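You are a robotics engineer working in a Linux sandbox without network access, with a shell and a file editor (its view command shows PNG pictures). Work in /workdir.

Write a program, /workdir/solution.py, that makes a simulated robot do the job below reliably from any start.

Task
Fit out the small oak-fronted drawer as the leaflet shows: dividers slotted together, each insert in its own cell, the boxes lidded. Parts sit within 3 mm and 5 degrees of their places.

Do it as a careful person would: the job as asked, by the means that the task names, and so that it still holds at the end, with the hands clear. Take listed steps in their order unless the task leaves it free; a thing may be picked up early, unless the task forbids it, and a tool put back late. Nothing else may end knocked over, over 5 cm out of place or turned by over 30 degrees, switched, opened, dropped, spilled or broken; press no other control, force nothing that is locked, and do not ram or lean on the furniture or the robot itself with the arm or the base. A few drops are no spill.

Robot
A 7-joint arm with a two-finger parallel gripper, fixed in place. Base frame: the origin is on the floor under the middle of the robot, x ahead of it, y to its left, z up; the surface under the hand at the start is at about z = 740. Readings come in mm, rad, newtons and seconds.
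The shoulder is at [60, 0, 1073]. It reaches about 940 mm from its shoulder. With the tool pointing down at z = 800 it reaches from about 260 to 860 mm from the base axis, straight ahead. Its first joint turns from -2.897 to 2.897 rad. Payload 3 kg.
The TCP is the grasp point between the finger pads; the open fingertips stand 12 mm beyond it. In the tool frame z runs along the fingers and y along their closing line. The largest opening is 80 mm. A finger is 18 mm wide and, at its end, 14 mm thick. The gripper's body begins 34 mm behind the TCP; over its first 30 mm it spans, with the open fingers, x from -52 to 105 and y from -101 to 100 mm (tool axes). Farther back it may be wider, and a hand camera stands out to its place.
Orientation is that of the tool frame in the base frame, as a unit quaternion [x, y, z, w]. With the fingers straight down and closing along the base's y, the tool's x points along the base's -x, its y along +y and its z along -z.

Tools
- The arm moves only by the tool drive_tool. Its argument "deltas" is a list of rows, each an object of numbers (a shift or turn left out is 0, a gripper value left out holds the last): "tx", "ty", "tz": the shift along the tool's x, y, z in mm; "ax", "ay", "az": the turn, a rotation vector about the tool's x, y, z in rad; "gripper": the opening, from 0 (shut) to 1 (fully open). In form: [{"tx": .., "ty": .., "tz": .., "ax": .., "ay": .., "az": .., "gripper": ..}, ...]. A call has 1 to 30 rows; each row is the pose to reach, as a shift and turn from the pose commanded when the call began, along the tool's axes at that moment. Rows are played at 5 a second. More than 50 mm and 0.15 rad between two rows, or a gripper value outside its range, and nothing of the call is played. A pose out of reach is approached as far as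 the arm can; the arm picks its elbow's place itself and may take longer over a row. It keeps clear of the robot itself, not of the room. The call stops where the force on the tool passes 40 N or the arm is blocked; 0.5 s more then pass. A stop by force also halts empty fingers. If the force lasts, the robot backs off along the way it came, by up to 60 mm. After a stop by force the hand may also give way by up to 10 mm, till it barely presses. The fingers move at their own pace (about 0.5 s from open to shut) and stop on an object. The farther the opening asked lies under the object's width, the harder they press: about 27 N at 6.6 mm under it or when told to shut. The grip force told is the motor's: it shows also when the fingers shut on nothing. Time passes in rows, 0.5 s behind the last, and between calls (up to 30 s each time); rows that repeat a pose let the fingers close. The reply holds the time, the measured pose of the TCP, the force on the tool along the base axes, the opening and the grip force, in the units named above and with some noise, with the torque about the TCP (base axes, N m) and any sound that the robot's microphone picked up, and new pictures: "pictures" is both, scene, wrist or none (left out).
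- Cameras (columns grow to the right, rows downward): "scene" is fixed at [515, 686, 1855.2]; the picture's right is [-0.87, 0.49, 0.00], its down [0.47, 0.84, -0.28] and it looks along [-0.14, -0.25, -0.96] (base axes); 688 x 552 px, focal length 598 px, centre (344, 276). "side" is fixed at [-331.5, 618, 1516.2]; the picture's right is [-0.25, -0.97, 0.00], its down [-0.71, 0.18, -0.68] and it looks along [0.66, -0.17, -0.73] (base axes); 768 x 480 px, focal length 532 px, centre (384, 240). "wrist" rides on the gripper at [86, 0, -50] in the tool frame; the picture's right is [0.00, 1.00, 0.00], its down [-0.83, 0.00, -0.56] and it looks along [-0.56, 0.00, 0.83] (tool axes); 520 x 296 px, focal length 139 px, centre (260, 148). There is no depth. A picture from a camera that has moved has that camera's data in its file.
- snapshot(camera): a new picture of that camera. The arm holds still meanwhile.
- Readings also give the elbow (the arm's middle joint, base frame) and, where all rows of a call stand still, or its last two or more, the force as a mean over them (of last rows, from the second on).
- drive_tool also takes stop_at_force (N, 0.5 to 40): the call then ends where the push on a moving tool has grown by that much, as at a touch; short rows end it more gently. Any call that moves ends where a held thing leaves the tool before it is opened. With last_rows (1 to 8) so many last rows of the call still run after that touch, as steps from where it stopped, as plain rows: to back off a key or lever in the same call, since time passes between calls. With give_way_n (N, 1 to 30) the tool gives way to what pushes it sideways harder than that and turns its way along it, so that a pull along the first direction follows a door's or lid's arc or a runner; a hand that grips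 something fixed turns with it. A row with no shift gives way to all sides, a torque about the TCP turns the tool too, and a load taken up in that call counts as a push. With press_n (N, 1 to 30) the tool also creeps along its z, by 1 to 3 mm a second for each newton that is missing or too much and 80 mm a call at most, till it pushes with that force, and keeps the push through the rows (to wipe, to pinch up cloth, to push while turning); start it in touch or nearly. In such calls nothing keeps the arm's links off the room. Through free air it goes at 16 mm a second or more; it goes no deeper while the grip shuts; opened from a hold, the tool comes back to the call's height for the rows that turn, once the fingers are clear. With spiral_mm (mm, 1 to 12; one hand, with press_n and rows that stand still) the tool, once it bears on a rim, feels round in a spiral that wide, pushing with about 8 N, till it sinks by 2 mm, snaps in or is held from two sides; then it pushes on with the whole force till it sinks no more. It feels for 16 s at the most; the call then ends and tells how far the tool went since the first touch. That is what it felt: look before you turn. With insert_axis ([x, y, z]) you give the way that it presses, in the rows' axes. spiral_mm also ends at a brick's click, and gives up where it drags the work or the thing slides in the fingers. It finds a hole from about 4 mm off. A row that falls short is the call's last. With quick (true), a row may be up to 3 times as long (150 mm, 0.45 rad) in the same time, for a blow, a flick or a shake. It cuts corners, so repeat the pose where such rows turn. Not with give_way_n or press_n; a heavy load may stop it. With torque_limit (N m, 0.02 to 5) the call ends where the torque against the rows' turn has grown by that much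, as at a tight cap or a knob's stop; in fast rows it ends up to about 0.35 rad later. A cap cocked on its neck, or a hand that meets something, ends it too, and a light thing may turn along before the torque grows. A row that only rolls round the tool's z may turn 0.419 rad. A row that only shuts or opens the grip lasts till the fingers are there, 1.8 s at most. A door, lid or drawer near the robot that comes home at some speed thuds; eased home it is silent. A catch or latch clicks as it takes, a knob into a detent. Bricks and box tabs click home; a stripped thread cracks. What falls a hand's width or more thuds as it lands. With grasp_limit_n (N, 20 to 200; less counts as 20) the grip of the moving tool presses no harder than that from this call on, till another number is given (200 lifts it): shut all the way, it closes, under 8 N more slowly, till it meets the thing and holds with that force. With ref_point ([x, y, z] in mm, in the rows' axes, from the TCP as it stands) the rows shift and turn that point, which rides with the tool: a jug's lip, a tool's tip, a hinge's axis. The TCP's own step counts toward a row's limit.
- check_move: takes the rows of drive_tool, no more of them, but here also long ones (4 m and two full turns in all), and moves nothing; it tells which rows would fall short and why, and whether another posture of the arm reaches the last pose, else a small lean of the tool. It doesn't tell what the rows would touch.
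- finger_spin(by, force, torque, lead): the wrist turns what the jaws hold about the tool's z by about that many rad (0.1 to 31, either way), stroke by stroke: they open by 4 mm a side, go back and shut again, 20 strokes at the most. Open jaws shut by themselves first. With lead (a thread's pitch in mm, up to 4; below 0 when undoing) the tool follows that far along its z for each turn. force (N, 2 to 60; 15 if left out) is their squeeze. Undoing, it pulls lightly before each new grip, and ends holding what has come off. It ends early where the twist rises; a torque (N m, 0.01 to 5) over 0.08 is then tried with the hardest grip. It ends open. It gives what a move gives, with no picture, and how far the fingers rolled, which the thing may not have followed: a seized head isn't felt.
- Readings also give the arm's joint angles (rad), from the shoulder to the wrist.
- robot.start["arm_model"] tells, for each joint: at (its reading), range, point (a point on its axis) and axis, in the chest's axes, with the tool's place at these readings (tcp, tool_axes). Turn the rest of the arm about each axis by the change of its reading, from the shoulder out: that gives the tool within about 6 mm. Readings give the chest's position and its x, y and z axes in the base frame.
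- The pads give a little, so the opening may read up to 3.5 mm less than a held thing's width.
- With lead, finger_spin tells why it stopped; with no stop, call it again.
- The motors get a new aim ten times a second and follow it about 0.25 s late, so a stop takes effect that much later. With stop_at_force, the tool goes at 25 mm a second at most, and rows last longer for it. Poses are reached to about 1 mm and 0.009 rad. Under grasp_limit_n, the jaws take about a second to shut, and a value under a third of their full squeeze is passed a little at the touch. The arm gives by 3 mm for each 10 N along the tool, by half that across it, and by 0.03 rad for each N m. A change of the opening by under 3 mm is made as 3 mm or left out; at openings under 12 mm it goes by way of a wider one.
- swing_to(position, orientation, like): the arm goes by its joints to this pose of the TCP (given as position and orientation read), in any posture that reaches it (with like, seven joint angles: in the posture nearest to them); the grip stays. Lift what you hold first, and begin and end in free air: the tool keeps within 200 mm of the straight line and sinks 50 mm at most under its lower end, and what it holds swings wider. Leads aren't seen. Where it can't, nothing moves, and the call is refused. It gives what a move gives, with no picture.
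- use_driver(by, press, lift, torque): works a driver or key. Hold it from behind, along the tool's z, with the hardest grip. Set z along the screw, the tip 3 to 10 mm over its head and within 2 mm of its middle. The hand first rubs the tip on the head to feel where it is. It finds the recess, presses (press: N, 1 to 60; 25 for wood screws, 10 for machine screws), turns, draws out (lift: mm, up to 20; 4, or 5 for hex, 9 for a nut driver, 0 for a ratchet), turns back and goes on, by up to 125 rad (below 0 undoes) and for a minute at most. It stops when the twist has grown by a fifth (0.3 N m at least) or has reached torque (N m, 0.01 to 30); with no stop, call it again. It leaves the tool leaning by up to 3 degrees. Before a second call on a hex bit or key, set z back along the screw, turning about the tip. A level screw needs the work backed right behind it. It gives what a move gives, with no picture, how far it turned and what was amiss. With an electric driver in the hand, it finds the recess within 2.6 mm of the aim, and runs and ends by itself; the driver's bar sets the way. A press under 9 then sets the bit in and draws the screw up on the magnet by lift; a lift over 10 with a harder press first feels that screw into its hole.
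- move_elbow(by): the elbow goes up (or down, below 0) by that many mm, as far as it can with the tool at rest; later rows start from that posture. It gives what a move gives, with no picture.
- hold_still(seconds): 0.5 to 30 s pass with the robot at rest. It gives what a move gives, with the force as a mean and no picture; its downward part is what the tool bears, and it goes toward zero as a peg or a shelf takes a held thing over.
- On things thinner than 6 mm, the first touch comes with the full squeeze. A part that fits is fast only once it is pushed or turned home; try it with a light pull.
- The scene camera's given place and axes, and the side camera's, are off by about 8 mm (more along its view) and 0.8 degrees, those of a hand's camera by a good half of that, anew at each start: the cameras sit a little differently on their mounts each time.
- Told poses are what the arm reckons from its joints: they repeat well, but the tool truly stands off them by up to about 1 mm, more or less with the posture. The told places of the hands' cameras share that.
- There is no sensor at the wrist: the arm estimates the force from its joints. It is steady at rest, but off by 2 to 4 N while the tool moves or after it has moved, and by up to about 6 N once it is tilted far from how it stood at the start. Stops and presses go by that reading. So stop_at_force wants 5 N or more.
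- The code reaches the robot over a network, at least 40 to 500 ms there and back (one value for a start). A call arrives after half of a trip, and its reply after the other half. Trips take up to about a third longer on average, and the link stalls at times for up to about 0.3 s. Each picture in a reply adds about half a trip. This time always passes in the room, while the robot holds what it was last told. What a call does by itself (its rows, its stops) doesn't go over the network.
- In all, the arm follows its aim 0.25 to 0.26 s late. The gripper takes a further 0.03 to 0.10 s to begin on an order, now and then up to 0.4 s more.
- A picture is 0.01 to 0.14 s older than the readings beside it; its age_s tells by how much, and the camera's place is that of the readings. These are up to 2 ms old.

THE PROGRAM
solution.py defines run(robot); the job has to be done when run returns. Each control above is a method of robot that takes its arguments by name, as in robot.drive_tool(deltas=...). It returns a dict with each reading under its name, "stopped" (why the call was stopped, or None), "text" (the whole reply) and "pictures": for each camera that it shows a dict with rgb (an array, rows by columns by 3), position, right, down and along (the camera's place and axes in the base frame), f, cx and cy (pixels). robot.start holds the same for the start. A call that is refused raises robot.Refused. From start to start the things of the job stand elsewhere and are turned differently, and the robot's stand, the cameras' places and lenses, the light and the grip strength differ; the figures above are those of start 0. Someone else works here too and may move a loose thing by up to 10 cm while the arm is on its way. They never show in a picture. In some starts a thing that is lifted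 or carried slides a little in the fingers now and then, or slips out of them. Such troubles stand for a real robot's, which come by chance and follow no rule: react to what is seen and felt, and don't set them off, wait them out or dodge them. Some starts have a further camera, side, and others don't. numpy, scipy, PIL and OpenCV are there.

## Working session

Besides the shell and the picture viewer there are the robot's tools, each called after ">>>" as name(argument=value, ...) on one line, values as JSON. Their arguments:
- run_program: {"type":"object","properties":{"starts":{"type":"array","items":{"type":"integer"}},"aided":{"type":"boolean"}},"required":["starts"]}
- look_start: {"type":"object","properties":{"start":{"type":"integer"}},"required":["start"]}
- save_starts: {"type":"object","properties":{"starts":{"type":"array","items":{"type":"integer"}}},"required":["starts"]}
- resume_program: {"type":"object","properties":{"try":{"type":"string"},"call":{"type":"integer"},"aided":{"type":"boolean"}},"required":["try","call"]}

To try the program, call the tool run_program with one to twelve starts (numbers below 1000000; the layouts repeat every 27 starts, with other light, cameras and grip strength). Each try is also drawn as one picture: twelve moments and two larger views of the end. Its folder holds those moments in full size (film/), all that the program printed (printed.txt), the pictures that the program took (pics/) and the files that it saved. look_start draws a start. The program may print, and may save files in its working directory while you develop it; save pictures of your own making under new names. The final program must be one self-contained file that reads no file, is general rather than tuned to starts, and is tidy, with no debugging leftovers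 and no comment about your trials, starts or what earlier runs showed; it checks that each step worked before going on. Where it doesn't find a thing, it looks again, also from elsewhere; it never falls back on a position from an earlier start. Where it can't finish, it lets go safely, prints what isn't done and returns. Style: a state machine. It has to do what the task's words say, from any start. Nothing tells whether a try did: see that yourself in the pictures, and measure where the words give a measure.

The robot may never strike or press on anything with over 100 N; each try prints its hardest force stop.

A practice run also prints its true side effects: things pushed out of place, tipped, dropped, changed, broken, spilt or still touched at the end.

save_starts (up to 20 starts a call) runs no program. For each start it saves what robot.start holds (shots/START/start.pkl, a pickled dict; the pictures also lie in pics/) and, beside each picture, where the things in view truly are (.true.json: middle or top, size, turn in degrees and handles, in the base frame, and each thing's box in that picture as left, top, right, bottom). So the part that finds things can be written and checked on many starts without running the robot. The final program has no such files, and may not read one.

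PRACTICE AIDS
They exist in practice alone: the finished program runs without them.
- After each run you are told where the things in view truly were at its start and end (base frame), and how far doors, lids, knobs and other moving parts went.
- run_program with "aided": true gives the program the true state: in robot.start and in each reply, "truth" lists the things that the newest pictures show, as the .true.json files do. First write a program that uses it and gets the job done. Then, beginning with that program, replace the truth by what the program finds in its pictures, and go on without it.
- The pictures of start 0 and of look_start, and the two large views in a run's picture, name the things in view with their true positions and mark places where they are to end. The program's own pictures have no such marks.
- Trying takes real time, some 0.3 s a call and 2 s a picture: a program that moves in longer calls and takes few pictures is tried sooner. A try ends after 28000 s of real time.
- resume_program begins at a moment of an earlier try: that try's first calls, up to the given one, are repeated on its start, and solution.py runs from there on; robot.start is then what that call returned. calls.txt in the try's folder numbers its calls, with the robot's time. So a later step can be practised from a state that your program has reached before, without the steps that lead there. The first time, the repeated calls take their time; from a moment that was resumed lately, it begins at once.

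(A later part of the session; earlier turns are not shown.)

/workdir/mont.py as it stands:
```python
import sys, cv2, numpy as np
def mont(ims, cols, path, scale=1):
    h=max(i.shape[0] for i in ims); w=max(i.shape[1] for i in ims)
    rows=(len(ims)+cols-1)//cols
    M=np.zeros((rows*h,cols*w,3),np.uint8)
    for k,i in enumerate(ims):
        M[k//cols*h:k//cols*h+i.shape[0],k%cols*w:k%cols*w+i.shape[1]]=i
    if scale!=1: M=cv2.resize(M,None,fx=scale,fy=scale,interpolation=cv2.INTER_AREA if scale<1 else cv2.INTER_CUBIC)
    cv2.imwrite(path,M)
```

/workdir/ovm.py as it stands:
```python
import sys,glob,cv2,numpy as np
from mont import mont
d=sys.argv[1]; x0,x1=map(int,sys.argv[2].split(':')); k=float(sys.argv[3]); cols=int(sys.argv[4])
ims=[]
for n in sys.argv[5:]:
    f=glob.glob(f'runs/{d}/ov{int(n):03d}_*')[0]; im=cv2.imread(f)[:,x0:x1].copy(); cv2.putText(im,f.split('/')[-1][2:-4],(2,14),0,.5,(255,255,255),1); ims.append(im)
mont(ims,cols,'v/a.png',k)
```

```bash
cd /workdir && sed -n '401,470p' runs/020_start118/dbg.txt | grep "^plan\|^in hand\|^grasp\|^top\|^insert\|^sight\|^gap" | cut -c1-150 | head -24; grep "pic" runs/027_start118/dbg.txt | head -5 | tr '\n' ' '; rm -f v/a.png; ls runs/027_start118/ov* | head -4; python3 ovm.py 027_start118 200:840 0.7 3 1 2 4
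```

```text
plan cup at (99, 66) [ 885.23 -357.83  740.  ]   [80.0, 150.0, 12.4] lean 38.0 (0.0, 0.0, 0.0) 0.0 margin 0.91
grasp 0.38 [ 0.71 -0.24 -1.01 -0.12  0.8   1.48]
gap 57.4 [-1.2  1.1  0.1] 29.8
in hand 1 0.81 [-3.06  0.12 -1.42  1.41 29.99  0.02]
sight 0.82 [ 0.1  0.  -0.2  0.5  0.4 -0.4]
top 0 [ 0.53 -0.43  0.57 -1.96 -1.73  0.94]
insert 56.12 drop 0.0 [-1.5  0.4  1.1] 57.4
in hand 3 0.9 [-0.09  0.    0.02 -3.86 -0.57  0.  ]
sight 0.84 [ 0.2 -0.   0.   0.5  0.5 -0.4] [ 0.3  0.  -0.4  0.1  0.6 -0.8] [ 0.3  0.3 -0.2  0.3  0.7 -0.5]
top 1 [ 0.48  0.05  0.34 -3.35 -2.18 -0.18]
insert 55.93 drop 0.0 [-1.8  0.2 -0.5] 57.4
in hand 3 0.92 [-0.14  0.04  0.06 -1.2  -0.83  0.01]
sight 0.84 [ 0.3 -0.  -0.3  0.3  0.7 -0.4] [ 0.3  0.1 -0.3  0.4  0.6 -0.4] [ 0.3 -0.  -0.2  0.8  0.5 -0.8]
top 2 [0.   0.21 0.38 1.5  0.96 0.35]
insert 55.61 drop 0.0 [-1.   0.6  0.4] 57.4
in hand 3 0.91 [-0.07 -0.04  0.11  1.35  0.04  0.01]
sight 0.84 [ 0.  -0.2 -0.1  0.5  0.7 -0.1] [ 0.2  0.2 -0.2  0.3  0.3 -0.7] [ 0.3  0.  -0.3  0.8  0.6 -0.7]
top 3 [ 0.24  0.18  0.36  5.69  1.78 -2.7 ]
insert 56.27 drop 0.0 [0.4 0.  1.2] 57.4
in hand 3 0.94 [ 0.   -0.    0.11  0.31  0.46  0.  ]
sight 0.84 [ 0.2 -0.1 -0.2 -0.   0.9 -0.1] [ 0.2 -0.1 -0.3  0.6  0.6 -0.5] [ 0.2  0.1 -0.2  0.7  1.  -0.5]
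top 4 [-0.09 -0.04 -0.11 -2.66  0.94  0.2 ]
insert 56.04 drop 0.0 [-1.   0.4  1.2] 57.4
in hand 3 0.93 [-0.06  0.03  0.1  -0.88 -0.05  0.  ]
  pic 1   pic 2   pic 3   pic 4   pic 5 runs/027_start118/ov001_hand.jpg
runs/027_start118/ov002_hand.jpg
runs/027_start118/ov003_hand.jpg
runs/027_start118/ov004_hand.jpg
```

View /workdir/v/a.png

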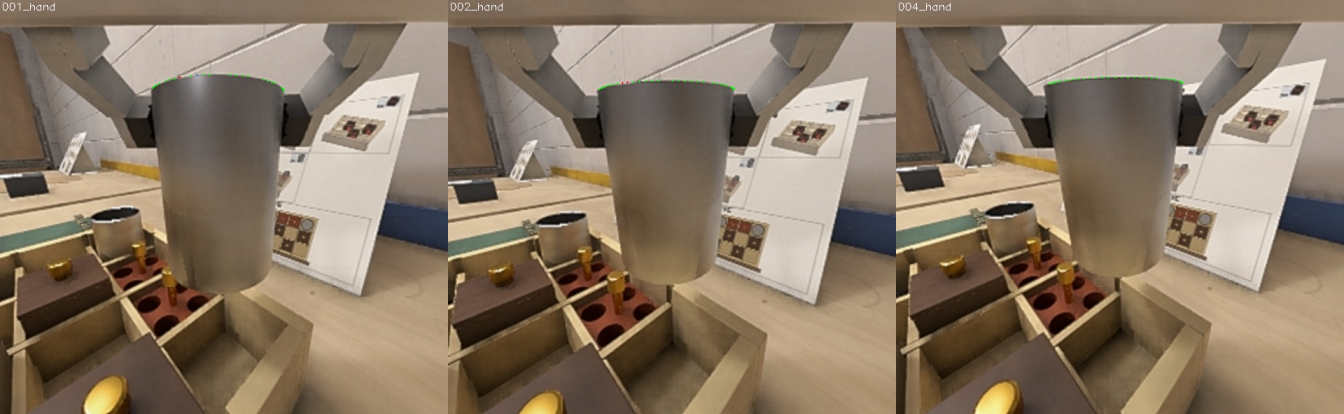

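```bash
cd /workdir && wc -l src/*.py && cat src/10_geometry.py src/20_shapes.py
```

```text
   91 src/10_geometry.py
  238 src/20_shapes.py
  176 src/30_vision.py
  305 src/40_find.py
  124 src/50_arm.py
  234 src/60_plan.py
  653 src/70_job.py
 1821 total
import copy
import itertools
from typing import NamedTuple

import cv2
import numpy as np
from numpy.linalg import inv as inverse
from scipy.spatial.transform import Rotation

TABLE = 740.0
from devlog import dbg, show, dump, MRAD  #DEV


# ----------------------------------------------------------------- geometry

def frame(position=(0, 0, 0), rotation=None):
    pose = np.eye(4)
    pose[:3, 3] = position
    if rotation is not None:
        pose[:3, :3] = rotation
    return pose


def shift(x=0.0, y=0.0, z=0.0):
    return frame((x, y, z))


def turn(axis, degrees):
    return frame(rotation=Rotation.from_euler(axis, degrees, degrees=True).as_matrix())


def flat(x, y, z, yaw):
    return shift(x, y, z) @ turn("z", yaw)


def place(pose, points):
    return np.asarray(points, float) @ pose[:3, :3].T + pose[:3, 3]


def from_step(step):
    """Pose of a shift (mm) and a rotation vector (rad)."""
    return frame(step[:3], Rotation.from_rotvec(step[3:]).as_matrix())


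def to_step(pose):
    return np.r_[pose[:3, 3], Rotation.from_matrix(pose[:3, :3]).as_rotvec()]


def heading(vector):
    return float(np.degrees(np.arctan2(vector[1], vector[0])))


def lean(pose):
    """Angle between a pose's z axis and the vertical, in degrees."""
    return float(np.degrees(np.arccos(np.clip(pose[2, 2], -1, 1))))


def gap_to(a, b):
    return float(np.linalg.norm(a[:3, 3] - b[:3, 3]))


def best(results):
    """Of tuples that begin with a score, the one with the highest."""
    return max(results, key=lambda result: result[0])


def corners(boxes):
    """The corners of boxes (rows x0, x1, y0, y1, z0, z1)."""
    return np.array([point for box in boxes for point in itertools.product(*box.reshape(3, 2))])


def grown(boxes, margin):
    return boxes + np.multiply.outer(margin, (-1, 1) * 3)


def box_distance(points, boxes):
    """Signed distance of each point to the nearest box."""
    out = np.maximum(boxes[:, 0::2] - points[:, None], points[:, None] - boxes[:, 1::2])
    return (np.linalg.norm(np.maximum(out, 0), axis=2) + np.minimum(out.max(2), 0)).min(1)


def hidden(eye, points, boxes):
    """Which points are hidden from the eye by any of the boxes."""
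    ray = eye - points
    ray = np.where(np.abs(ray) < 1e-9, 1e-9, ray)[:, None]
    a = (boxes[:, 0::2] + 0.15 - points[:, None]) / ray
    b = (boxes[:, 1::2] - 0.15 - points[:, None]) / ray
    enter, leave = np.minimum(a, b).max(2), np.maximum(a, b).min(2)
    return ((leave > np.maximum(enter, 0)) & (enter < 1)).any(1)


# ------------------------------------------------------------------- shapes

WALL_TOP, FLOOR, PITCH = 66.0, 8.0, 66.0
HALF_WIDTH, HALF_DEPTH, WALL, GROOVE = 129.0, 96.0, 11.7, 3.65
OAK_TOP, OAK_MIDDLE = 95.0, -117.0
DIVIDER_HEIGHT, SHORT_END, RACK = 40.0, 98.5, 6.0


class Shape:
    """A rigid thing, its origin in the middle of its foot: edges and colours to see, boxes to avoid.

    Its outline is searched for at the given level, and repeats after a turn by `period` degrees.
    """

    def __init__(self, kind, level, period, spacing=3.0):
        self.kind, self.level, self.period, self.spacing = kind, level, period, spacing
        self.spots = {}  # colour: points, each with the way that has to be up for it to count, if any
        self.edges = np.zeros((0, 10))  # point, tangent, direction of the brighter side, length
        self.boxes = np.zeros((0, 6))
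        self.hull = np.zeros((0, 3))  # points on the surface

    def line(self, a, b, bright=(0, 0, 0), least=2):
        a, b = np.array(a, float), np.array(b, float)
        length = np.linalg.norm(b - a)
        tangent, trim = (b - a) / length, min(2.0, length / 5)
        points = np.linspace(a + trim * tangent, b - trim * tangent, max(least, int(length / self.spacing)))
        rest = np.tile(np.r_[tangent, bright, length / len(points)], (len(points), 1))
        self.edges = np.vstack([self.edges, np.c_[points, rest]])

    def circle(self, centre, radius, bright=0, spacing=None):
        spacing = spacing or self.spacing
        angle = np.linspace(0, 2 * np.pi, int(2 * np.pi * radius / spacing), endpoint=False)
        out = np.c_[np.cos(angle), np.sin(angle), 0 * angle]
        along = np.c_[-out[:, 1], out[:, 0], out[:, 2]]
        self.edges = np.vstack([self.edges, np.c_[centre + radius * out, along, bright * out, 0 * angle + spacing]])

    def square(self, half, z, bright=0):
        for s in (-1, 1):
            self.line((-half, s * half, z), (half, s * half, z), (0, s * bright, 0))
            self.line((s * half, -half, z), (s * half, half, z), (s * bright, 0, 0))

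    def cuboid(self, half, low, high):
        self.square(half, low)
        self.square(half, high)
        for x, y in itertools.product((-half, half), repeat=2):
            self.line((x, y, low), (x, y, high))
        self.solid((-half, half), (-half, half), (low, high))

    def paint(self, colour, xs, ys, zs, up=(0, 0, 0)):
        points = np.array([point + up for point in itertools.product(xs, ys, zs)], float)
        self.spots[colour] = np.vstack([self.spots.get(colour, points[:0]), points])

    def solid(self, xs, ys, zs):
        box = np.r_[sorted(xs), sorted(ys), sorted(zs)]
        self.boxes = np.vstack([self.boxes, box])
        ticks = [np.linspace(a, b, 2 + int((b - a) / 10)) for a, b in box.reshape(3, 2)]
        grid = np.stack(np.meshgrid(*ticks), -1).reshape(-1, 3)
        self.hull = np.vstack([self.hull, grid[box_distance(grid, box[None]) > -0.01]])

    def only(self, edges):
        """The shape with a choice of its edges."""
        shape = copy.copy(self)
        shape.edges = self.edges[edges]
        return shape

    @property
    def middle(self):
        return (self.hull.min(0) + self.hull.max(0)) / 2

    @property
    def twists(self):
        """The turns that leave it looking the same."""
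        return np.arange(0, 360, self.period or 30)


def drawer_shape():
    """x runs to the right and y to the back, as seen from the oak front."""
    shape = Shape("drawer", WALL_TOP, 360, spacing=6.0)
    a, b, top = HALF_WIDTH, HALF_DEPTH, WALL_TOP
    for axes, reach, span, grooves in (([0, 1, 2], b, a, (-PITCH, 0, PITCH)),
                                       ([1, 0, 2], a, b, (-PITCH / 2, PITCH / 2))):
        def at(*point, axes=axes):
            return [point[k] for k in axes]

        cuts = np.r_[-span, np.add.outer(grooves, (-GROOVE, GROOVE)).ravel(), span].reshape(-1, 2)
        for s in (-1, 1):
            face = s * reach
            for start, end in cuts:
                shape.line(at(start, face, top), at(end, face, top), at(0, s, 0))
                shape.line(at(start, face, FLOOR), at(end, face, FLOOR))
                shape.solid(*at((start, end), (face, face + 4 * s), (0, top)))
            for groove in grooves:
                shape.line(at(groove - GROOVE, face + 4 * s, top), at(groove + GROOVE, face + 4 * s, top), at(0, s, 0))
                for k in (-1, 1):
                    lip = at(groove + GROOVE * k, face, top)
                    shape.line(at(groove + GROOVE * k, face, FLOOR + 5), lip, at(k, 0, 0))
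                    shape.line(at(groove + GROOVE * k, face + 4 * s, top), lip, at(k, 0, 0))
            outer = face + WALL * s
            shape.line(at(-span - WALL, outer, top), at(span + WALL, outer, top))
            shape.solid(*at((-span - WALL, span + WALL), (face + 4 * s, outer), (0, top)))
    back, front, half, high = OAK_MIDDLE + 9, OAK_MIDDLE - 9, 157.0, OAK_TOP
    for y in (back, front):
        shape.line((-half, y, high), (half, y, high))
    for x in (-half, half):
        shape.line((x, back, high), (x, front, high))
        for y in (back, front):
            shape.line((x, y, 10), (x, y, high))
    shape.solid((-half, half), (front, back), (0, high))
    return shape


def divider_shape(kind, spacing=4.0):
    """A thin board along x, with chamfered corners and notches through half its height."""
    shape = Shape(kind, DIVIDER_HEIGHT, 180, spacing)
    top, chamfer = DIVIDER_HEIGHT, 3.0
    if kind == "long divider":
        half, notches, notched, plain, root = 132.5, (-PITCH, 0, PITCH), top, 0, 19.5
    else:
        half, notches, notched, plain, root = 99.5, (-PITCH / 2, PITCH / 2), 0, top, 20.5
    tip, side = half - 1, 2.88  # where its eased edges are seen
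    cuts = np.add.outer(notches, (-GROOVE, GROOVE)).ravel()
    outline = [(chamfer - tip, notched)]
    for start, end in cuts.reshape(-1, 2):
        outline += [(start, notched), (start, root), (end, root), (end, notched)]
    rise = np.sign(plain - notched) * chamfer
    end = [(tip - chamfer, notched), (tip, notched + rise), (tip, plain - rise), (tip - chamfer, plain)]
    outline += end + [(-x, z) for x, z in end[::-1]]
    for (x0, z0), (x1, z1) in zip(outline, outline[1:]):
        shape.line((x0, -side, z0), (x0, side, z0), least=4 if abs(x0) == tip - chamfer else 8)
        for y in (-side, side):
            shape.line((x0, y, z0), (x1, y, z1))
    for start, end in np.r_[chamfer - half, cuts, half - chamfer].reshape(-1, 2):
        shape.solid((start, end), (-3, 3), (notched, root))
    shape.solid((chamfer - half, half - chamfer), (-3, 3), (plain, root))
    for s in (-1, 1):
        shape.solid((s * (half - 2 * chamfer), s * half), (-3, 3), (chamfer, top - chamfer))
        shape.paint("pine", np.linspace(8 - half, half - 8, 8), [0], [top / 2 * (1 + s)], (0, 0, s))
        shape.paint("pine", np.linspace(8 - half, half - 8, 8), [3 * s], [top / 2], (0, s, 0))
    return shape


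def box_shape():
    shape = Shape("box", 56.0, 90)
    shape.cuboid(29, 0, 56)
    shape.square(25.5, 56, bright=1)
    shape.hull = shape.hull[np.abs(shape.hull[:, :2]).max(1) > 25]
    shape.paint("hollow", (-18, 0, 18), (-18, 0, 18), [56])
    shape.paint("walnut", (-29, 29), (-18, 0, 18), (15, 45))
    shape.paint("walnut", (-18, 0, 18), (-29, 29), (15, 45))
    return shape


def lid_shape():
    shape = Shape("lid", 11.6, 90)
    shape.cuboid(29, 6, 11.6)
    shape.solid((-24.5, 24.5), (-24.5, 24.5), (0, 6))
    shape.solid((-7, 7), (-7, 7), (12, 27.5))
    shape.circle((0, 0, 27.5), 7.5, spacing=1.5)
    shape.paint("walnut", (-22, -12, 12, 22), (-22, -12, 12, 22), [11.6])
    shape.paint("brass", (-3, 3), (-3, 3), [28])
    return shape


def block_shape():
    shape = Shape("block", 30.0, 90)
    shape.cuboid(29, 0, 30)
    for x, y in itertools.product((-16, 16), repeat=2):
        shape.circle((x, y, 30), 10.5, bright=1)
    shape.solid((-7, 7), (-7, 7), (30, 68))
    shape.paint("cherry", (-24, -12, 12, 24), (-24, -12, 12, 24), [30])
    return shape


def stand_shape():
    shape = Shape("stand", 13.5, 90)
    shape.cuboid(29, 0, 13.5)
    shape.solid((-9, 9), (-9, 9), (13.5, 72))
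    shape.paint("black", (-23, -13, 13, 23), (-23, -13, 13, 23), [13.5])
    shape.paint("brass", (-3, 3), (-3, 3), [72])
    return shape


def cup_shape():
    shape = Shape("cup", 86.0, 0, spacing=2.0)
    shape.circle((0, 0, 86), 27.8, bright=1)
    for angle in np.radians((15, 35, 55, 75)):
        x, y = 29 * np.cos(angle), 29 * np.sin(angle)
        shape.solid((-x, x), (-y, y), (0, 86))
    shape.paint("steel", (-15, 0, 15), (-15, 0, 15), [86])
    return shape


def leaflet_shape():
    """A board that leans back from its lower edge, on a plate."""
    shape = Shape("leaflet", 4.0, 360, spacing=6.0)
    half, length, board = 209.0, 300.0, shift(z=4) @ turn("x", -30)
    rim = place(board, [(-half, 0, length), (-half, 0, 0), (half, 0, 0), (half, 0, length)])
    for a, b, inward in zip(rim, rim[1:], ((1, 0, 0), (0, 0.5, 0.87), (-1, 0, 0))):
        shape.line(a, b, inward)
    for x, z in itertools.product(np.linspace(8 - half, half - 8, 9), (8, 100, 200)):
        shape.paint("paper", *place(board, (x, 0, z))[:, None])
    for low in np.arange(0, length, 30):
        (_, _, z0), (_, y, z1) = place(board, [(0, 0, low), (0, 0, low + 30)])
        shape.solid((-half, half), (y, rim[0, 1] + 4), (z0, z1))
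    grid = itertools.product(np.linspace(-half, half, 36), [0], np.linspace(0, length, 31))
    shape.hull = place(board, list(grid))
    return shape


def hand_boxes(gap):
    """The gripper, its camera and the wrist in the tool frame, for an opening."""
    half = gap / 2
    fingers = [[-w, w, *sorted((s * (half + near), s * (half + far))), low, high]
               for s in (-1, 1)
               for w, near, far, low, high in ((9, 0, 14, -8, 12), (10, 2, 21, -22, -8), (11, 4, 27, -34, -22))]
    return np.array(fingers + [[-19, 19, -102, 102, -50, -34], [-27, 27, -104, 104, -110, -50],
                               [-53, -19, -18, 18, -90, -46], [76, 114, -22, 22, -88, -49],
                               [19, 114, -22, 22, -112, -70], [-55, 55, -95, 55, -290, -110]], float)


DRAWER, LEAFLET = drawer_shape(), leaflet_shape()
SHAPES = {shape.kind: shape for shape in (divider_shape("long divider"), divider_shape("short divider"), box_shape(),
                                          lid_shape(), block_shape(), stand_shape(), cup_shape())}


class Body:
    """A shape and where it is believed to be."""

    def __init__(self, shape, pose):
        self.shape, self.pose = shape, pose
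        self.kind, self.score = shape.kind, 0.0

    @property
    def fallen(self):
        """Whether it does not stand upright on the table or in the dividers' rack."""
        return lean(self.pose) > 2.5 or self.pose[2, 3] > TABLE + RACK + 2
```

```bash
cd /workdir && cat src/30_vision.py src/40_find.py
```

```text
# ------------------------------------------------------------------- vision

def spread(across, up, tip, yaw):
    """Standard deviations of a pose: shifts in mm, turns in degrees."""
    return np.r_[across, across, up, np.radians([tip, tip, yaw])]


ON_TABLE = spread(20, 0, 0, 20)
MOUNT_SLACK = spread(4, 7, 0.6, 0.6)  # of a camera as told
CAMERA_SLACK = spread(0.7, 0.7, 0.15, 0.15)  # of the wrist camera once its mount is known


class View:
    """One picture, with the pose of its camera and, for the wrist camera, of the hand."""

    def __init__(self, picture, mount=None):
        self.rgb = picture["rgb"]
        self.image = cv2.GaussianBlur((self.rgb.astype(np.float32) / 255) ** 2.2, (0, 0), 0.6)
        self.logs = np.log(cv2.GaussianBlur(self.rgb.astype(np.float32), (0, 0), 0.5) + 8)
        self.table_colour = None
        axes = Rotation.from_matrix(np.c_[picture["right"], picture["down"], picture["along"]])
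        self.told = frame(picture["position"], axes.as_matrix())
        self.pose, self.slack = (self.told, MOUNT_SLACK) if mount is None else (self.told @ mount, CAMERA_SLACK)
        self.focal = picture["f"]
        self.centre = np.array([picture["cx"], picture["cy"]]) - 0.5
        self.hand_in_camera = np.eye(4)
        self.riders = []  # what moves with the hand and blocks the view: poses in the tool frame, and boxes

    @property
    def hand(self):
        return self.pose @ self.hand_in_camera

    def from_hand(self):
        """The same view in the tool frame."""
        view = copy.copy(self)
        view.pose = inverse(self.hand_in_camera)
        return view

    def project(self, points):
        """Pixels and depths of points of the base frame."""
        local = place(inverse(self.pose), points)
        depth = np.maximum(local[..., 2], 1e-3)
        return self.centre + self.focal * local[..., :2] / depth[..., None], depth

    def sees(self, points, bodies=()):
        pixels, depth = self.project(points)
        size = np.array(self.rgb.shape[1::-1])
        seen = (depth > 25) & (pixels > 4).all(1) & (pixels < size - 5).all(1)
        screens = [(body.pose, body.shape.boxes) for body in bodies]
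        screens += [(self.hand @ pose, boxes) for pose, boxes in self.riders]
        for pose, boxes in screens:
            back = inverse(pose)
            seen[seen] = ~hidden(place(back, self.pose[:3, 3]), place(back, points[seen]), boxes)
        return seen

    def sample(self, pixels, image=None):
        pixels = np.clip(pixels, -9, 9999).astype(np.float32)
        return cv2.remap(self.image if image is None else image, pixels[..., 0], pixels[..., 1],
                         cv2.INTER_LINEAR if image is not None else cv2.INTER_CUBIC,
                         borderMode=cv2.BORDER_REPLICATE)


def strength(contrast):
    """How far a step in colour counts as an edge, from 0 to 1."""
    return np.clip((contrast - 0.015) / 0.07, 0, 1) ** 2


class Edges:
    """The edges of a body that a view should show, and where the picture has them."""

    def __init__(self, view, body, scene):
        self.view, self.body = view, body
        edges = body.shape.edges
        edges = edges[view.sees(place(body.pose, edges[:, :3]), [body] + [b for b in scene if b is not body])]
        pixels, along = self.pixels(edges[:, :3]), self.pixels(edges[:, :3] + edges[:, 3:6])
        length = np.linalg.norm(along - pixels, axis=1)
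        keep = length > 0.12
        edges, pixels, along = edges[keep], pixels[keep], ((along - pixels) / (length[:, None] + 1e-9))[keep]
        self.points, self.along = edges[:, :3], along
        self.normal = np.c_[-along[:, 1], along[:, 0]]
        self.polarity = np.sign(((self.pixels(edges[:, :3] + edges[:, 6:9]) - pixels) * self.normal).sum(1))
        self.density = np.minimum(length[keep] * edges[:, 9] / 3, 1)
        self.found, self.contrast = pixels, np.zeros(len(pixels))

    def pixels(self, points):
        return self.view.project(place(self.body.pose, points))[0]

    def profiles(self, reach):
        """Offsets across the edges, and at each the size of the step in colour, its peaks, and their contrast."""
        offsets = np.arange(-reach - 1, reach + 1.01, 0.25)
        across = self.pixels(self.points)[:, None] + offsets[:, None] * self.normal[:, None]
        colour = sum(self.view.sample(across + k * self.along[:, None]) for k in (-1, 0, 1)) / 3
        slope = colour[:, 4:] - colour[:, :-4]
        size = np.sqrt((slope ** 2).mean(2)) * (slope.sum(2) * self.polarity[:, None] >= 0)
        peak = size[:, 1:-1] * ((size[:, 1:-1] >= size[:, 2:]) & (size[:, 1:-1] >= size[:, :-2]))
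        return offsets[3:-3], size, peak, peak / (colour[:, 3:-3].mean(2) + 0.03) / 2.5

    def measure(self, reach):
        """Finds the nearest strong step in colour across each edge, within reach pixels."""
        if not len(self.points):
            return self
        offsets, size, peak, contrast = self.profiles(reach)
        rows, best = np.arange(len(peak)), (peak * np.exp(-0.5 * (offsets / (0.6 * reach)) ** 2)).argmax(1)
        before, here, after = (size[rows, best + k] for k in range(3))
        bend = np.minimum(before - 2 * here + after, -1e-6)
        offset = offsets[best] + 0.25 * np.clip(0.5 * (before - after) / bend, -1, 1)
        self.found, self.contrast = self.pixels(self.points) + offset[:, None] * self.normal, contrast[rows, best]
        return self

    def votes(self, pose, steps, reach=24):
        """For each step of the body along the axes of pose, how many of its edges would then lie on one."""
        if not len(self.points):
            return np.zeros(len(steps))
        offsets, _, _, contrast = self.profiles(reach)
        nearness = 1 / (1 + (np.subtract.outer(offsets, offsets) / 0.9) ** 2) ** 2
        worth = (strength(contrast)[:, :, None] * nearness).max(1)
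        index = np.clip((self.slopes(pose) @ steps.T - offsets[0]) * 4 + 0.5, 0, len(offsets) - 1).astype(int)
        return np.take_along_axis(worth, index, 1).sum(0)

    def misses(self):
        return ((self.found - self.pixels(self.points)) * self.normal).sum(1)

    def weights(self, scale):
        return self.density * strength(self.contrast) / (1 + (self.misses() / scale) ** 2) ** 2

    def slopes(self, pose):
        """How far the edges move in the picture for a small step of the body along the axes of pose."""
        world = place(self.body.pose, self.points)
        local = place(inverse(self.view.pose), world)
        pull = np.c_[self.normal, -(self.normal * local[:, :2]).sum(1) / local[:, 2]]
        pull = self.view.focal / local[:, 2:] * pull @ self.view.pose[:3, :3].T @ pose[:3, :3]
        return np.c_[pull, np.cross(place(inverse(pose), world), pull)]


class Freedom:
    """Lets bodies or cameras step in a fit, along their own axes or a pivot's, with a prior spread."""

    def __init__(self, things, sigma, pivot=None):
        self.things, self.sigma = things, np.asarray(sigma, float)
        self.pivot = np.eye(4) if pivot is None else pivot
        self.step = np.zeros(6)

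    def slopes(self, edges):
        if edges.body in self.things:
            return edges.slopes(edges.body.pose @ self.pivot) * self.sigma
        if edges.view in self.things:
            return -edges.slopes(edges.view.pose @ self.pivot) * self.sigma
        return np.zeros((len(edges.points), 6))

    def advance(self, step):
        self.step += step
        for thing in self.things:
            thing.pose = thing.pose @ self.pivot @ from_step(step * self.sigma) @ inverse(self.pivot)


def fit(views, bodies, freedoms, scene=(), reaches=(4, 2.5, 1.5, 1.5)):
    """Moves what is free until the bodies' edges lie on those in the pictures. Returns the edges."""
    scene = list(dict.fromkeys([*bodies, *scene]))
    for reach in reaches:
        seen = [Edges(view, body, scene).measure(reach) for view in views for body in bodies]
        for scale in (0.8 * reach, 0.55 * reach, 0.4 * reach):
            slopes = np.vstack([np.hstack([free.slopes(edges) for free in freedoms]) for edges in seen])
            weights = np.concatenate([edges.weights(scale) for edges in seen]) / 0.6 ** 2
            misses = np.concatenate([edges.misses() for edges in seen])
            steps = np.linalg.solve(slopes.T @ (slopes * weights[:, None]) + np.eye(slopes.shape[1]),
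                                    slopes.T @ (weights * misses) - np.concatenate([f.step for f in freedoms]))
            for free, step in zip(freedoms, steps.reshape(-1, 6)):
                free.advance(step)
    return seen


def support(seen):
    """The share of the expected edges that the pictures bear out."""
    return sum(edges.weights(1.2).sum() for edges in seen) / (sum(edges.density.sum() for edges in seen) + 5)


# ------------------------------------------------------------------ finding

# Ranges of lightness, log(red / green) and log(blue / green), each against the table's.
COLOURS = {
    "walnut": ((-1.4, -0.25), (0.01, 0.22), (-0.2, 0.16)),
    "hollow": ((-4.0, -0.9), (0.0, 0.6), (-0.5, 0.16)),
    "cherry": ((-4.0, 0.1), (0.28, 2.0), (-2.0, 0.2)),
    "black": ((-2.0, -0.4), (-0.25, -0.04), (0.11, 0.35)),
    "steel": ((-4.0, 1.0), (-0.25, -0.03), (0.11, 0.35)),
    "paper": ((-0.3, 1.0), (-0.25, -0.02), (0.06, 0.35)),
    "brass": ((-1.5, 1.0), (-0.2, 0.4), (-2.0, -0.2)),
    "pine": ((-0.15, 1.0), (-0.18, 0.1), (-0.25, 0.08)),
}


def tones(logs):
    return np.stack([logs.mean(-1), logs[..., 0] - logs[..., 1], logs[..., 2] - logs[..., 1]], -1)


def logs_at(view, points):
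    return view.sample(view.project(points)[0][:, None], view.logs)[:, 0]


def table_colour(view, scene):
    """The table's colour in a view, taken from around the drawer (the first body of the scene)."""
    if view.table_colour is None:
        grid = np.stack(np.meshgrid(np.arange(-480, 560, 15), np.arange(-170, 400, 15), [0]), -1).reshape(-1, 3)
        points = place(scene[0].pose, grid)
        points = points[view.sees(points, scene)]
        nearest = np.argsort(np.linalg.norm(points - view.pose[:3, 3], axis=1))[:900]
        found = tones(logs_at(view, points[nearest])) if len(points) else np.zeros((1, 3))
        view.table_colour = np.median(found[found[:, 0] >= np.percentile(found[:, 0], 30)], 0)
    return view.table_colour


def shows(colour, logs, table):
    """How well pixels agree with a colour, from 0 to 1."""
    found = tones(logs) - table
    excess = (found - np.clip(found, *np.transpose(COLOURS[colour]))) / (0.12, 0.03, 0.04)
    return np.exp(-0.5 * (excess ** 2).sum(-1))


def colour_match(body, views, scene):
    """How well the pictures show the body's colours where it is believed to be, from 0 to 1."""
    others = [body] + [other for other in scene if other is not body]
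    shares = []
    for colour, spots in body.shape.spots.items():
        lit = (spots[:, 3:] @ body.pose[2, :3] > 0.6) | ~spots[:, 3:].any(1)
        points, matches = place(body.pose, spots[lit, :3]), []
        for view in views:
            seen = points[view.sees(points, others)]
            if len(seen):
                matches.extend(shows(colour, logs_at(view, seen), table_colour(view, scene)))
        shares.append((np.sum(matches) + 0.25) / (len(matches) + 0.5))
    return float(np.mean(shares)) if shares else 1.0


def edge_map(logs):
    """An image's edges, as complex numbers of twice the direction across them."""
    slope = (cv2.Scharr(logs, -1, 1, 0) + 1j * cv2.Scharr(logs, -1, 0, 1)) / 16
    tensor = (slope ** 2).mean(2)
    return tensor / (np.abs(tensor) + 0.15 ** 2)


def edge_field(views, scene, grid):
    """The pictures' edges laid onto a level grid."""
    total, weights = 0, 0
    for view in views:
        coarse = grid[1::3, 1::3]
        points = coarse.reshape(-1, 3)
        weight = view.sees(points, scene) * (300 / np.linalg.norm(points - view.pose[:3, 3], axis=1)) ** 3
        weight = cv2.resize(weight.reshape(coarse.shape[:2]), grid.shape[1::-1])
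        total = total + weight * edge_map(view.sample(view.project(grid)[0], view.logs))
        weights = weights + weight
    return total / (weights + 0.05 * weights.max() + 1e-9)


def candidates(shape, views, scene, centre, radius, foot, cell, count):
    """The poses at which the shape's outline fits the pictures best, within radius of a centre."""
    outline = shape.edges[(np.abs(shape.edges[:, 2] - shape.level) < 0.1) & (np.abs(shape.edges[:, 5]) < 0.1)]
    size = np.linalg.norm(outline[:, :2], axis=1).max()
    ticks = np.arange(-radius - size, radius + size, cell)
    grid = np.stack(np.meshgrid(centre[0] + ticks, centre[1] + ticks, [foot + shape.level]), -1)[:, :, 0]
    field = edge_field(views, scene, grid)
    planes = [cv2.GaussianBlur(part.astype(np.float32), (0, 0), 0.6) for part in (field.real, field.imag)]
    half = int(size / cell) + 2
    yaws = np.arange(0, shape.period, np.degrees(1.2 * cell / size)) if shape.period else np.zeros(1)
    top, top_yaw = np.full(field.shape, -1.0, np.float32), np.zeros(field.shape)
    for yaw in yaws[yaws < 180]:
        turned = turn("z", yaw)
        column, row = (place(turned, outline[:, :3])[:, :2] / cell + half + 0.5).astype(int).T
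        along = place(turned, outline[:, 3:6]) @ (1, 1j, 0)
        kernel = np.zeros((2 * half + 1,) * 2, complex)
        np.add.at(kernel, (row, column), -along ** 2 * outline[:, 9] / outline[:, 9].sum())
        score = sum(cv2.filter2D(plane, -1, part.astype(np.float32), borderType=cv2.BORDER_CONSTANT)
                    for plane, part in zip(planes, (kernel.real, kernel.imag)))
        top_yaw[score > top] = yaw
        top = np.maximum(top, score)
    peaks = np.argwhere((top >= cv2.dilate(top, np.ones((3, 3)))) & (top > 0.05))
    peaks = peaks[np.argsort(-top[tuple(peaks.T)])[:count]]
    return [flat(*grid[row, column, :2], foot, top_yaw[row, column] + flip)
            for row, column in peaks for flip in ((0, 180) if shape.period > 180 else (0,))]


def likeness(body, views, scene, reach=1.5):
    """How well the pictures bear out the body, by its edges and its colours."""
    seen = [Edges(view, body, scene).measure(reach) for view in views]
    return support(seen) * colour_match(body, views, scene)


def refine(body, views, scene, sigma=ON_TABLE, reaches=(4, 2.5, 1.5), loose=True):
    """Fits a body's pose, letting each camera be off a little. Returns its likeness."""
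    told = [view.pose for view in views]
    slack = [Freedom([view], view.slack) for view in views if loose]
    seen = fit(views, [body], [Freedom([body], sigma)] + slack, scene, reaches)
    score = support(seen) * colour_match(body, views, scene)
    for view, pose in zip(views, told):
        view.pose = pose
    return score


def overlaps(a, b):
    """Whether two bodies would take up the same room, or one would pass for a wall of the drawer."""
    least = 4 if DRAWER in (a.shape, b.shape) else -2
    for one, other in ((a, b), (b, a)):
        for points, limit in ((one.shape.hull[::3], least), (one.shape.boxes.reshape(-1, 3, 2).mean(2), least + 4)):
            if box_distance(place(inverse(other.pose) @ one.pose, points), other.shape.boxes).min() < limit:
                return True
    return False


def find(shape, views, scene, centre, radius, wanted=1, foot=TABLE, cell=3.0, count=60, enough=0.45):
    """Up to `wanted` bodies of a shape that stand near a centre, clear of the scene, the best first."""
    twins = [other for other in scene if other.shape.level == shape.level]
    sideways = (0, -3.5, 3.5) if "divider" in shape.kind else (0,)  # a thin outline may match by one side alone
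    ranked = []
    for pose in candidates(shape, views, scene, centre, radius, foot, cell, count):
        guesses = [Body(shape, pose @ shift(y=y)) for y in sideways]
        if not any(overlaps(guesses[0], other) for other in twins):
            for body in guesses:
                body.score = likeness(body, views, scene, reach=3)
            ranked.append(max(guesses, key=lambda body: body.score))
    ranked.sort(key=lambda body: -body.score)
    for body in ranked[:4 + 4 * wanted]:
        body.score = refine(body, views, scene)
    found = []
    for body in sorted(ranked[:4 + 4 * wanted], key=lambda body: -body.score):
        if body.score > enough and not any(overlaps(body, other) for other in [*scene, *found]):
            found.append(body)
    return found[:wanted]


def find_mount(views, drawer):
    """The worst view's support, the camera's pose on its mount and the drawer's pose, by views from all round."""
    def attempt(ahead):
        mount, body = shift(z=ahead), Body(DRAWER, drawer.pose)
        for view in views:
            view.pose = view.told @ mount
        for reaches, slack in (((12, 8, 6, 4, 3), []), ((4, 2.5, 1.5, 1.5), views)):
            free = Freedom(views, MOUNT_SLACK)
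            seen = fit(views, [body], [free, Freedom([body], ON_TABLE)]
                       + [Freedom([view], CAMERA_SLACK) for view in slack], reaches=reaches)
            mount = mount @ from_step(free.step * free.sigma)
        return min(support([edges]) for edges in seen), mount, body.pose

    return best(map(attempt, (0, -8, 8, -16, 16)))


def best_fit(shape, views, scene, guesses, sigma):
    """The score and the pose of the best fit of a shape from any of the guessed poses."""
    def attempt(guess):
        body = Body(shape, guess)
        edges = support(fit(views, [body], [Freedom([body], sigma, shift(*shape.middle))], scene))
        return (edges + 0.2) * (colour_match(body, views, scene) + 0.2) / 1.44, body.pose

    return best(map(attempt, guesses))


class Traces:
    """What a view shows of things that are not in the scene: their edges, and where a shape's colours are."""

    def __init__(self, view, scene, shape):
        self.view, known = view, np.zeros(view.rgb.shape[:2], np.uint8)
        for body in scene:
            edges = Edges(view, body, scene)
            ends = edges.found[:, None] + 5 * edges.along[:, None] * [[-1], [1]]
            cv2.polylines(known, list(ends.round().astype(np.int32)), False, 1, 3)
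        pixels = np.stack(np.meshgrid(*map(np.arange, known.shape[::-1])), -1).reshape(-1, 2)
        rays = place(view.pose, 200 * np.c_[(pixels - view.centre) / view.focal, np.ones(len(pixels))])
        clear = view.sees(rays).reshape(known.shape)
        self.edges = edge_map(view.logs) * clear * (known == 0)
        colours = [shows(colour, view.logs, table_colour(view, scene)) for colour in shape.spots]
        self.colours = np.where(clear, np.max(colours, 0), 0.5).astype(np.float32)

    def rate(self, edges, spots, poses, blur):
        """For each pose, how much of the edges lies near the view's, and how many spots have the right colour."""
        view, poses = self.view, (inverse(self.view.pose) @ poses).astype(np.float32)
        field = cv2.GaussianBlur(np.dstack([self.edges.real, self.edges.imag]).astype(np.float32), (0, 0), blur)
        field = field.view(np.complex64)[..., 0] * np.float32(np.hypot(1, blur))
        field /= np.maximum(np.abs(field), 1)

        def look_up(image, points):
            x, y, z = (poses[:, :3, :3] @ points.T.astype(np.float32) + poses[:, :3, 3:]).transpose(1, 0, 2)
            rays = (x + 1j * y) / np.maximum(z, 20)
            column = np.clip(rays.real * view.focal + view.centre[0] + 0.5, 0, image.shape[1] - 1).astype(int)
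            row = np.clip(rays.imag * view.focal + view.centre[1] + 0.5, 0, image.shape[0] - 1).astype(int)
            return image[row, column], rays

        across, rays = look_up(field, edges[:, :3])
        x, y, z = (poses[:, :3, :3] @ edges[:, 3:6].T.astype(np.float32)).transpose(1, 0, 2)
        along = (x + 1j * y - rays * z) ** 2
        agreement = -(across * along.conj()).real / (np.abs(along) + 0.05)
        return agreement.mean(1), look_up(self.colours, spots)[0].mean(1)


def tumbled(shape, views, scene, lost, radius):
    """Likely poses of a part that has fallen from a pose, and may lie any way up within about a radius."""
    random, middle = np.random.default_rng(0), shape.middle
    traces = [Traces(view, scene, shape) for view in views]
    edges = shape.edges[random.choice(len(shape.edges), 60, p=shape.edges[:, 9] / shape.edges[:, 9].sum())]
    edges[:, :3] -= middle
    spots = random.permutation(np.vstack(list(shape.spots.values())))[:16, :3] - middle
    hull = corners(shape.boxes) - middle
    size = np.hypot(np.roll(np.abs(hull).max(0), 1), np.roll(np.abs(hull).max(0), 2))

    def scattered(poses, count, shifts, angles):
        poses = np.repeat(poses, count, 0)
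        steps = random.normal(size=(len(poses), 6)) * random.uniform(0, 1.6, (len(poses), 1))
        poses[:, :3, 3] += steps[:, :3] * shifts
        poses[:, :3, :3] = poses[:, :3, :3] @ Rotation.from_euler("xyz", steps[:, 3:] * angles).as_matrix()
        return poses

    def feet(poses):
        return (poses[:, 2, :3] @ hull.T).min(1) + poses[:, 2, 3]

    def rated(poses, blur):
        def part(poses):
            lines, colours = np.mean([trace.rate(edges, spots, poses, blur) for trace in traces], 0)
            return lines * (colours + 0.3) - np.maximum(TABLE - 3 - feet(poses), 0) / 100

        return np.concatenate([part(poses[k:k + 20000]) for k in range(0, len(poses), 20000)])

    start = flat(*place(lost, middle), heading(lost[:3, 0]))
    poses = scattered(start[None], 200000, (radius, radius, 0), np.minimum(1600 / size ** 1.8, 1.5) * (1, 0.8, 1.6))
    poses[:, 2, 3] += TABLE + np.maximum(random.uniform(-30, 90, len(poses)), 0) - feet(poses)
    scores = rated(poses, 4)
    for keep, blur, step in ((500, 4, 7), (300, 3, 5), (200, 2, 4), (150, 1.5, 3), (100, 1, 2), (100, 1, 1)):
        brood = scattered(poses[np.argsort(-scores)[:keep]], 60, step, 1.5 * step / size)
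        marks = rated(brood, blur).reshape(keep, -1)
        poses, scores = brood.reshape(keep, -1, 4, 4)[np.arange(keep), marks.argmax(1)], marks.max(1)
    found = []
    for pose in poses[np.argsort(-scores)]:
        if all(gap_to(pose, other) > 12 for other in found):
            found.append(pose)
    flips = [turn(axis, angle) for axis, angle in zip("xxxyy", (90, 180, 270, 90, 270))]
    found = found[:8] + [pose @ flip for pose in found[:2] for flip in flips]
    return [pose @ shift(*-middle) for pose in found]


# Ways in which a part can move between two fingers: along them, downward, and round their closing line.
SLIDES = np.array(list(itertools.product(np.arange(-5, 5.1, 0.25), [0], np.arange(-9, 2.1, 0.5),
                                         [0], np.arange(-0.1, 0.101, 0.005), [0])))


def grip_pivot(held):
    """The grasp point in a held part's frame, with y along the closing line and z up."""
    tcp = inverse(held)
    return flat(*tcp[:3, 3], heading(tcp[:3, 1]) - 90)


def pose_in_hand(shape, held, views, twirl):
    """A part's pose in the tool frame by views: near `held`, unless it has clearly slid or turned."""
    views, body, pivot = [view.from_hand() for view in views], Body(shape, held), grip_pivot(held)
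    size = np.linalg.norm(SLIDES * (1, 0, 1, 0, 100, 0), axis=1)
    for _ in range(2):
        seen = fit(views, [body], [Freedom([body], (0.2, 0.7, 0.2, 0.005, 0.002, twirl), pivot)])
        votes = sum(edges.votes(body.pose @ pivot, SLIDES) for edges in seen)
        worth = votes / (sum(len(edges.points) for edges in seen) + 1) - 0.02 * np.minimum(size, 1) ** 2 - size / 1000
        body.pose = body.pose @ pivot @ from_step(SLIDES[worth.argmax()]) @ inverse(pivot)
    seen = fit(views, [body], [Freedom([body], (0.3, 0.5, 0.3, 0.004, 0.002, twirl), pivot)], reaches=(2, 1.5))
    dbg("in hand", len(views), worth.max(), to_step(inverse(held @ pivot) @ body.pose @ pivot) * MRAD)  #DEV
    show("hand", views[-1], seen)  #DEV
    return body.pose


def divider_in_hand(kind, held, view, doubt=0.0):
    """A divider's pose in the tool frame as if it were level, and how far it has tipped there (rad).

    Its width under the camera tells the tip. The brink of its end or notch tells a slide of up to `doubt` mm.
    """
    body, view, pivot = Body(divider_shape(kind, spacing=1.3), held), view.from_hand(), grip_pivot(held)
    seen = fit([view], [body], [Freedom([body], (0, 0.4, 0, 0.002, 0.04, 0.004), pivot)], reaches=(3, 2.5, 2, 1.5))
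    step = to_step(inverse(held @ pivot) @ body.pose @ pivot)
    eye = place(inverse(held), view.pose[:3, 3])[0]
    brink = Body(Shape(kind, 0, 0), held @ pivot @ from_step(step * (0, 1, 0, 1, 0, 1)) @ inverse(pivot))
    if kind == "long divider":
        x, z, bright = np.sign(eye) * (PITCH + GROOVE), DIVIDER_HEIGHT, np.sign(eye)
    else:
        x, z, bright = np.sign(eye) * SHORT_END, DIVIDER_HEIGHT - 3 if abs(eye) < SHORT_END else 3, 0
    brink.shape.line((x, -3, z), (x, 3, z), (bright, 0, 0), least=8)
    slides = np.outer(np.linspace(-doubt, doubt, 81), (1, 0, 0, 0, 0, 0))
    worth = Edges(view, brink, []).votes(brink.pose, slides) - np.abs(slides[:, 0]) * 0.3
    dbg("in hand", worth.max(), slides[worth.argmax(), 0], step * MRAD)  #DEV
    show("hand", view, seen + [Edges(view, Body(brink.shape, brink.pose @ from_step(slides[worth.argmax()])), []).measure(1)])  #DEV
    return brink.pose @ from_step(slides[worth.argmax()]), to_step(inverse(held) @ body.pose)[4]
```

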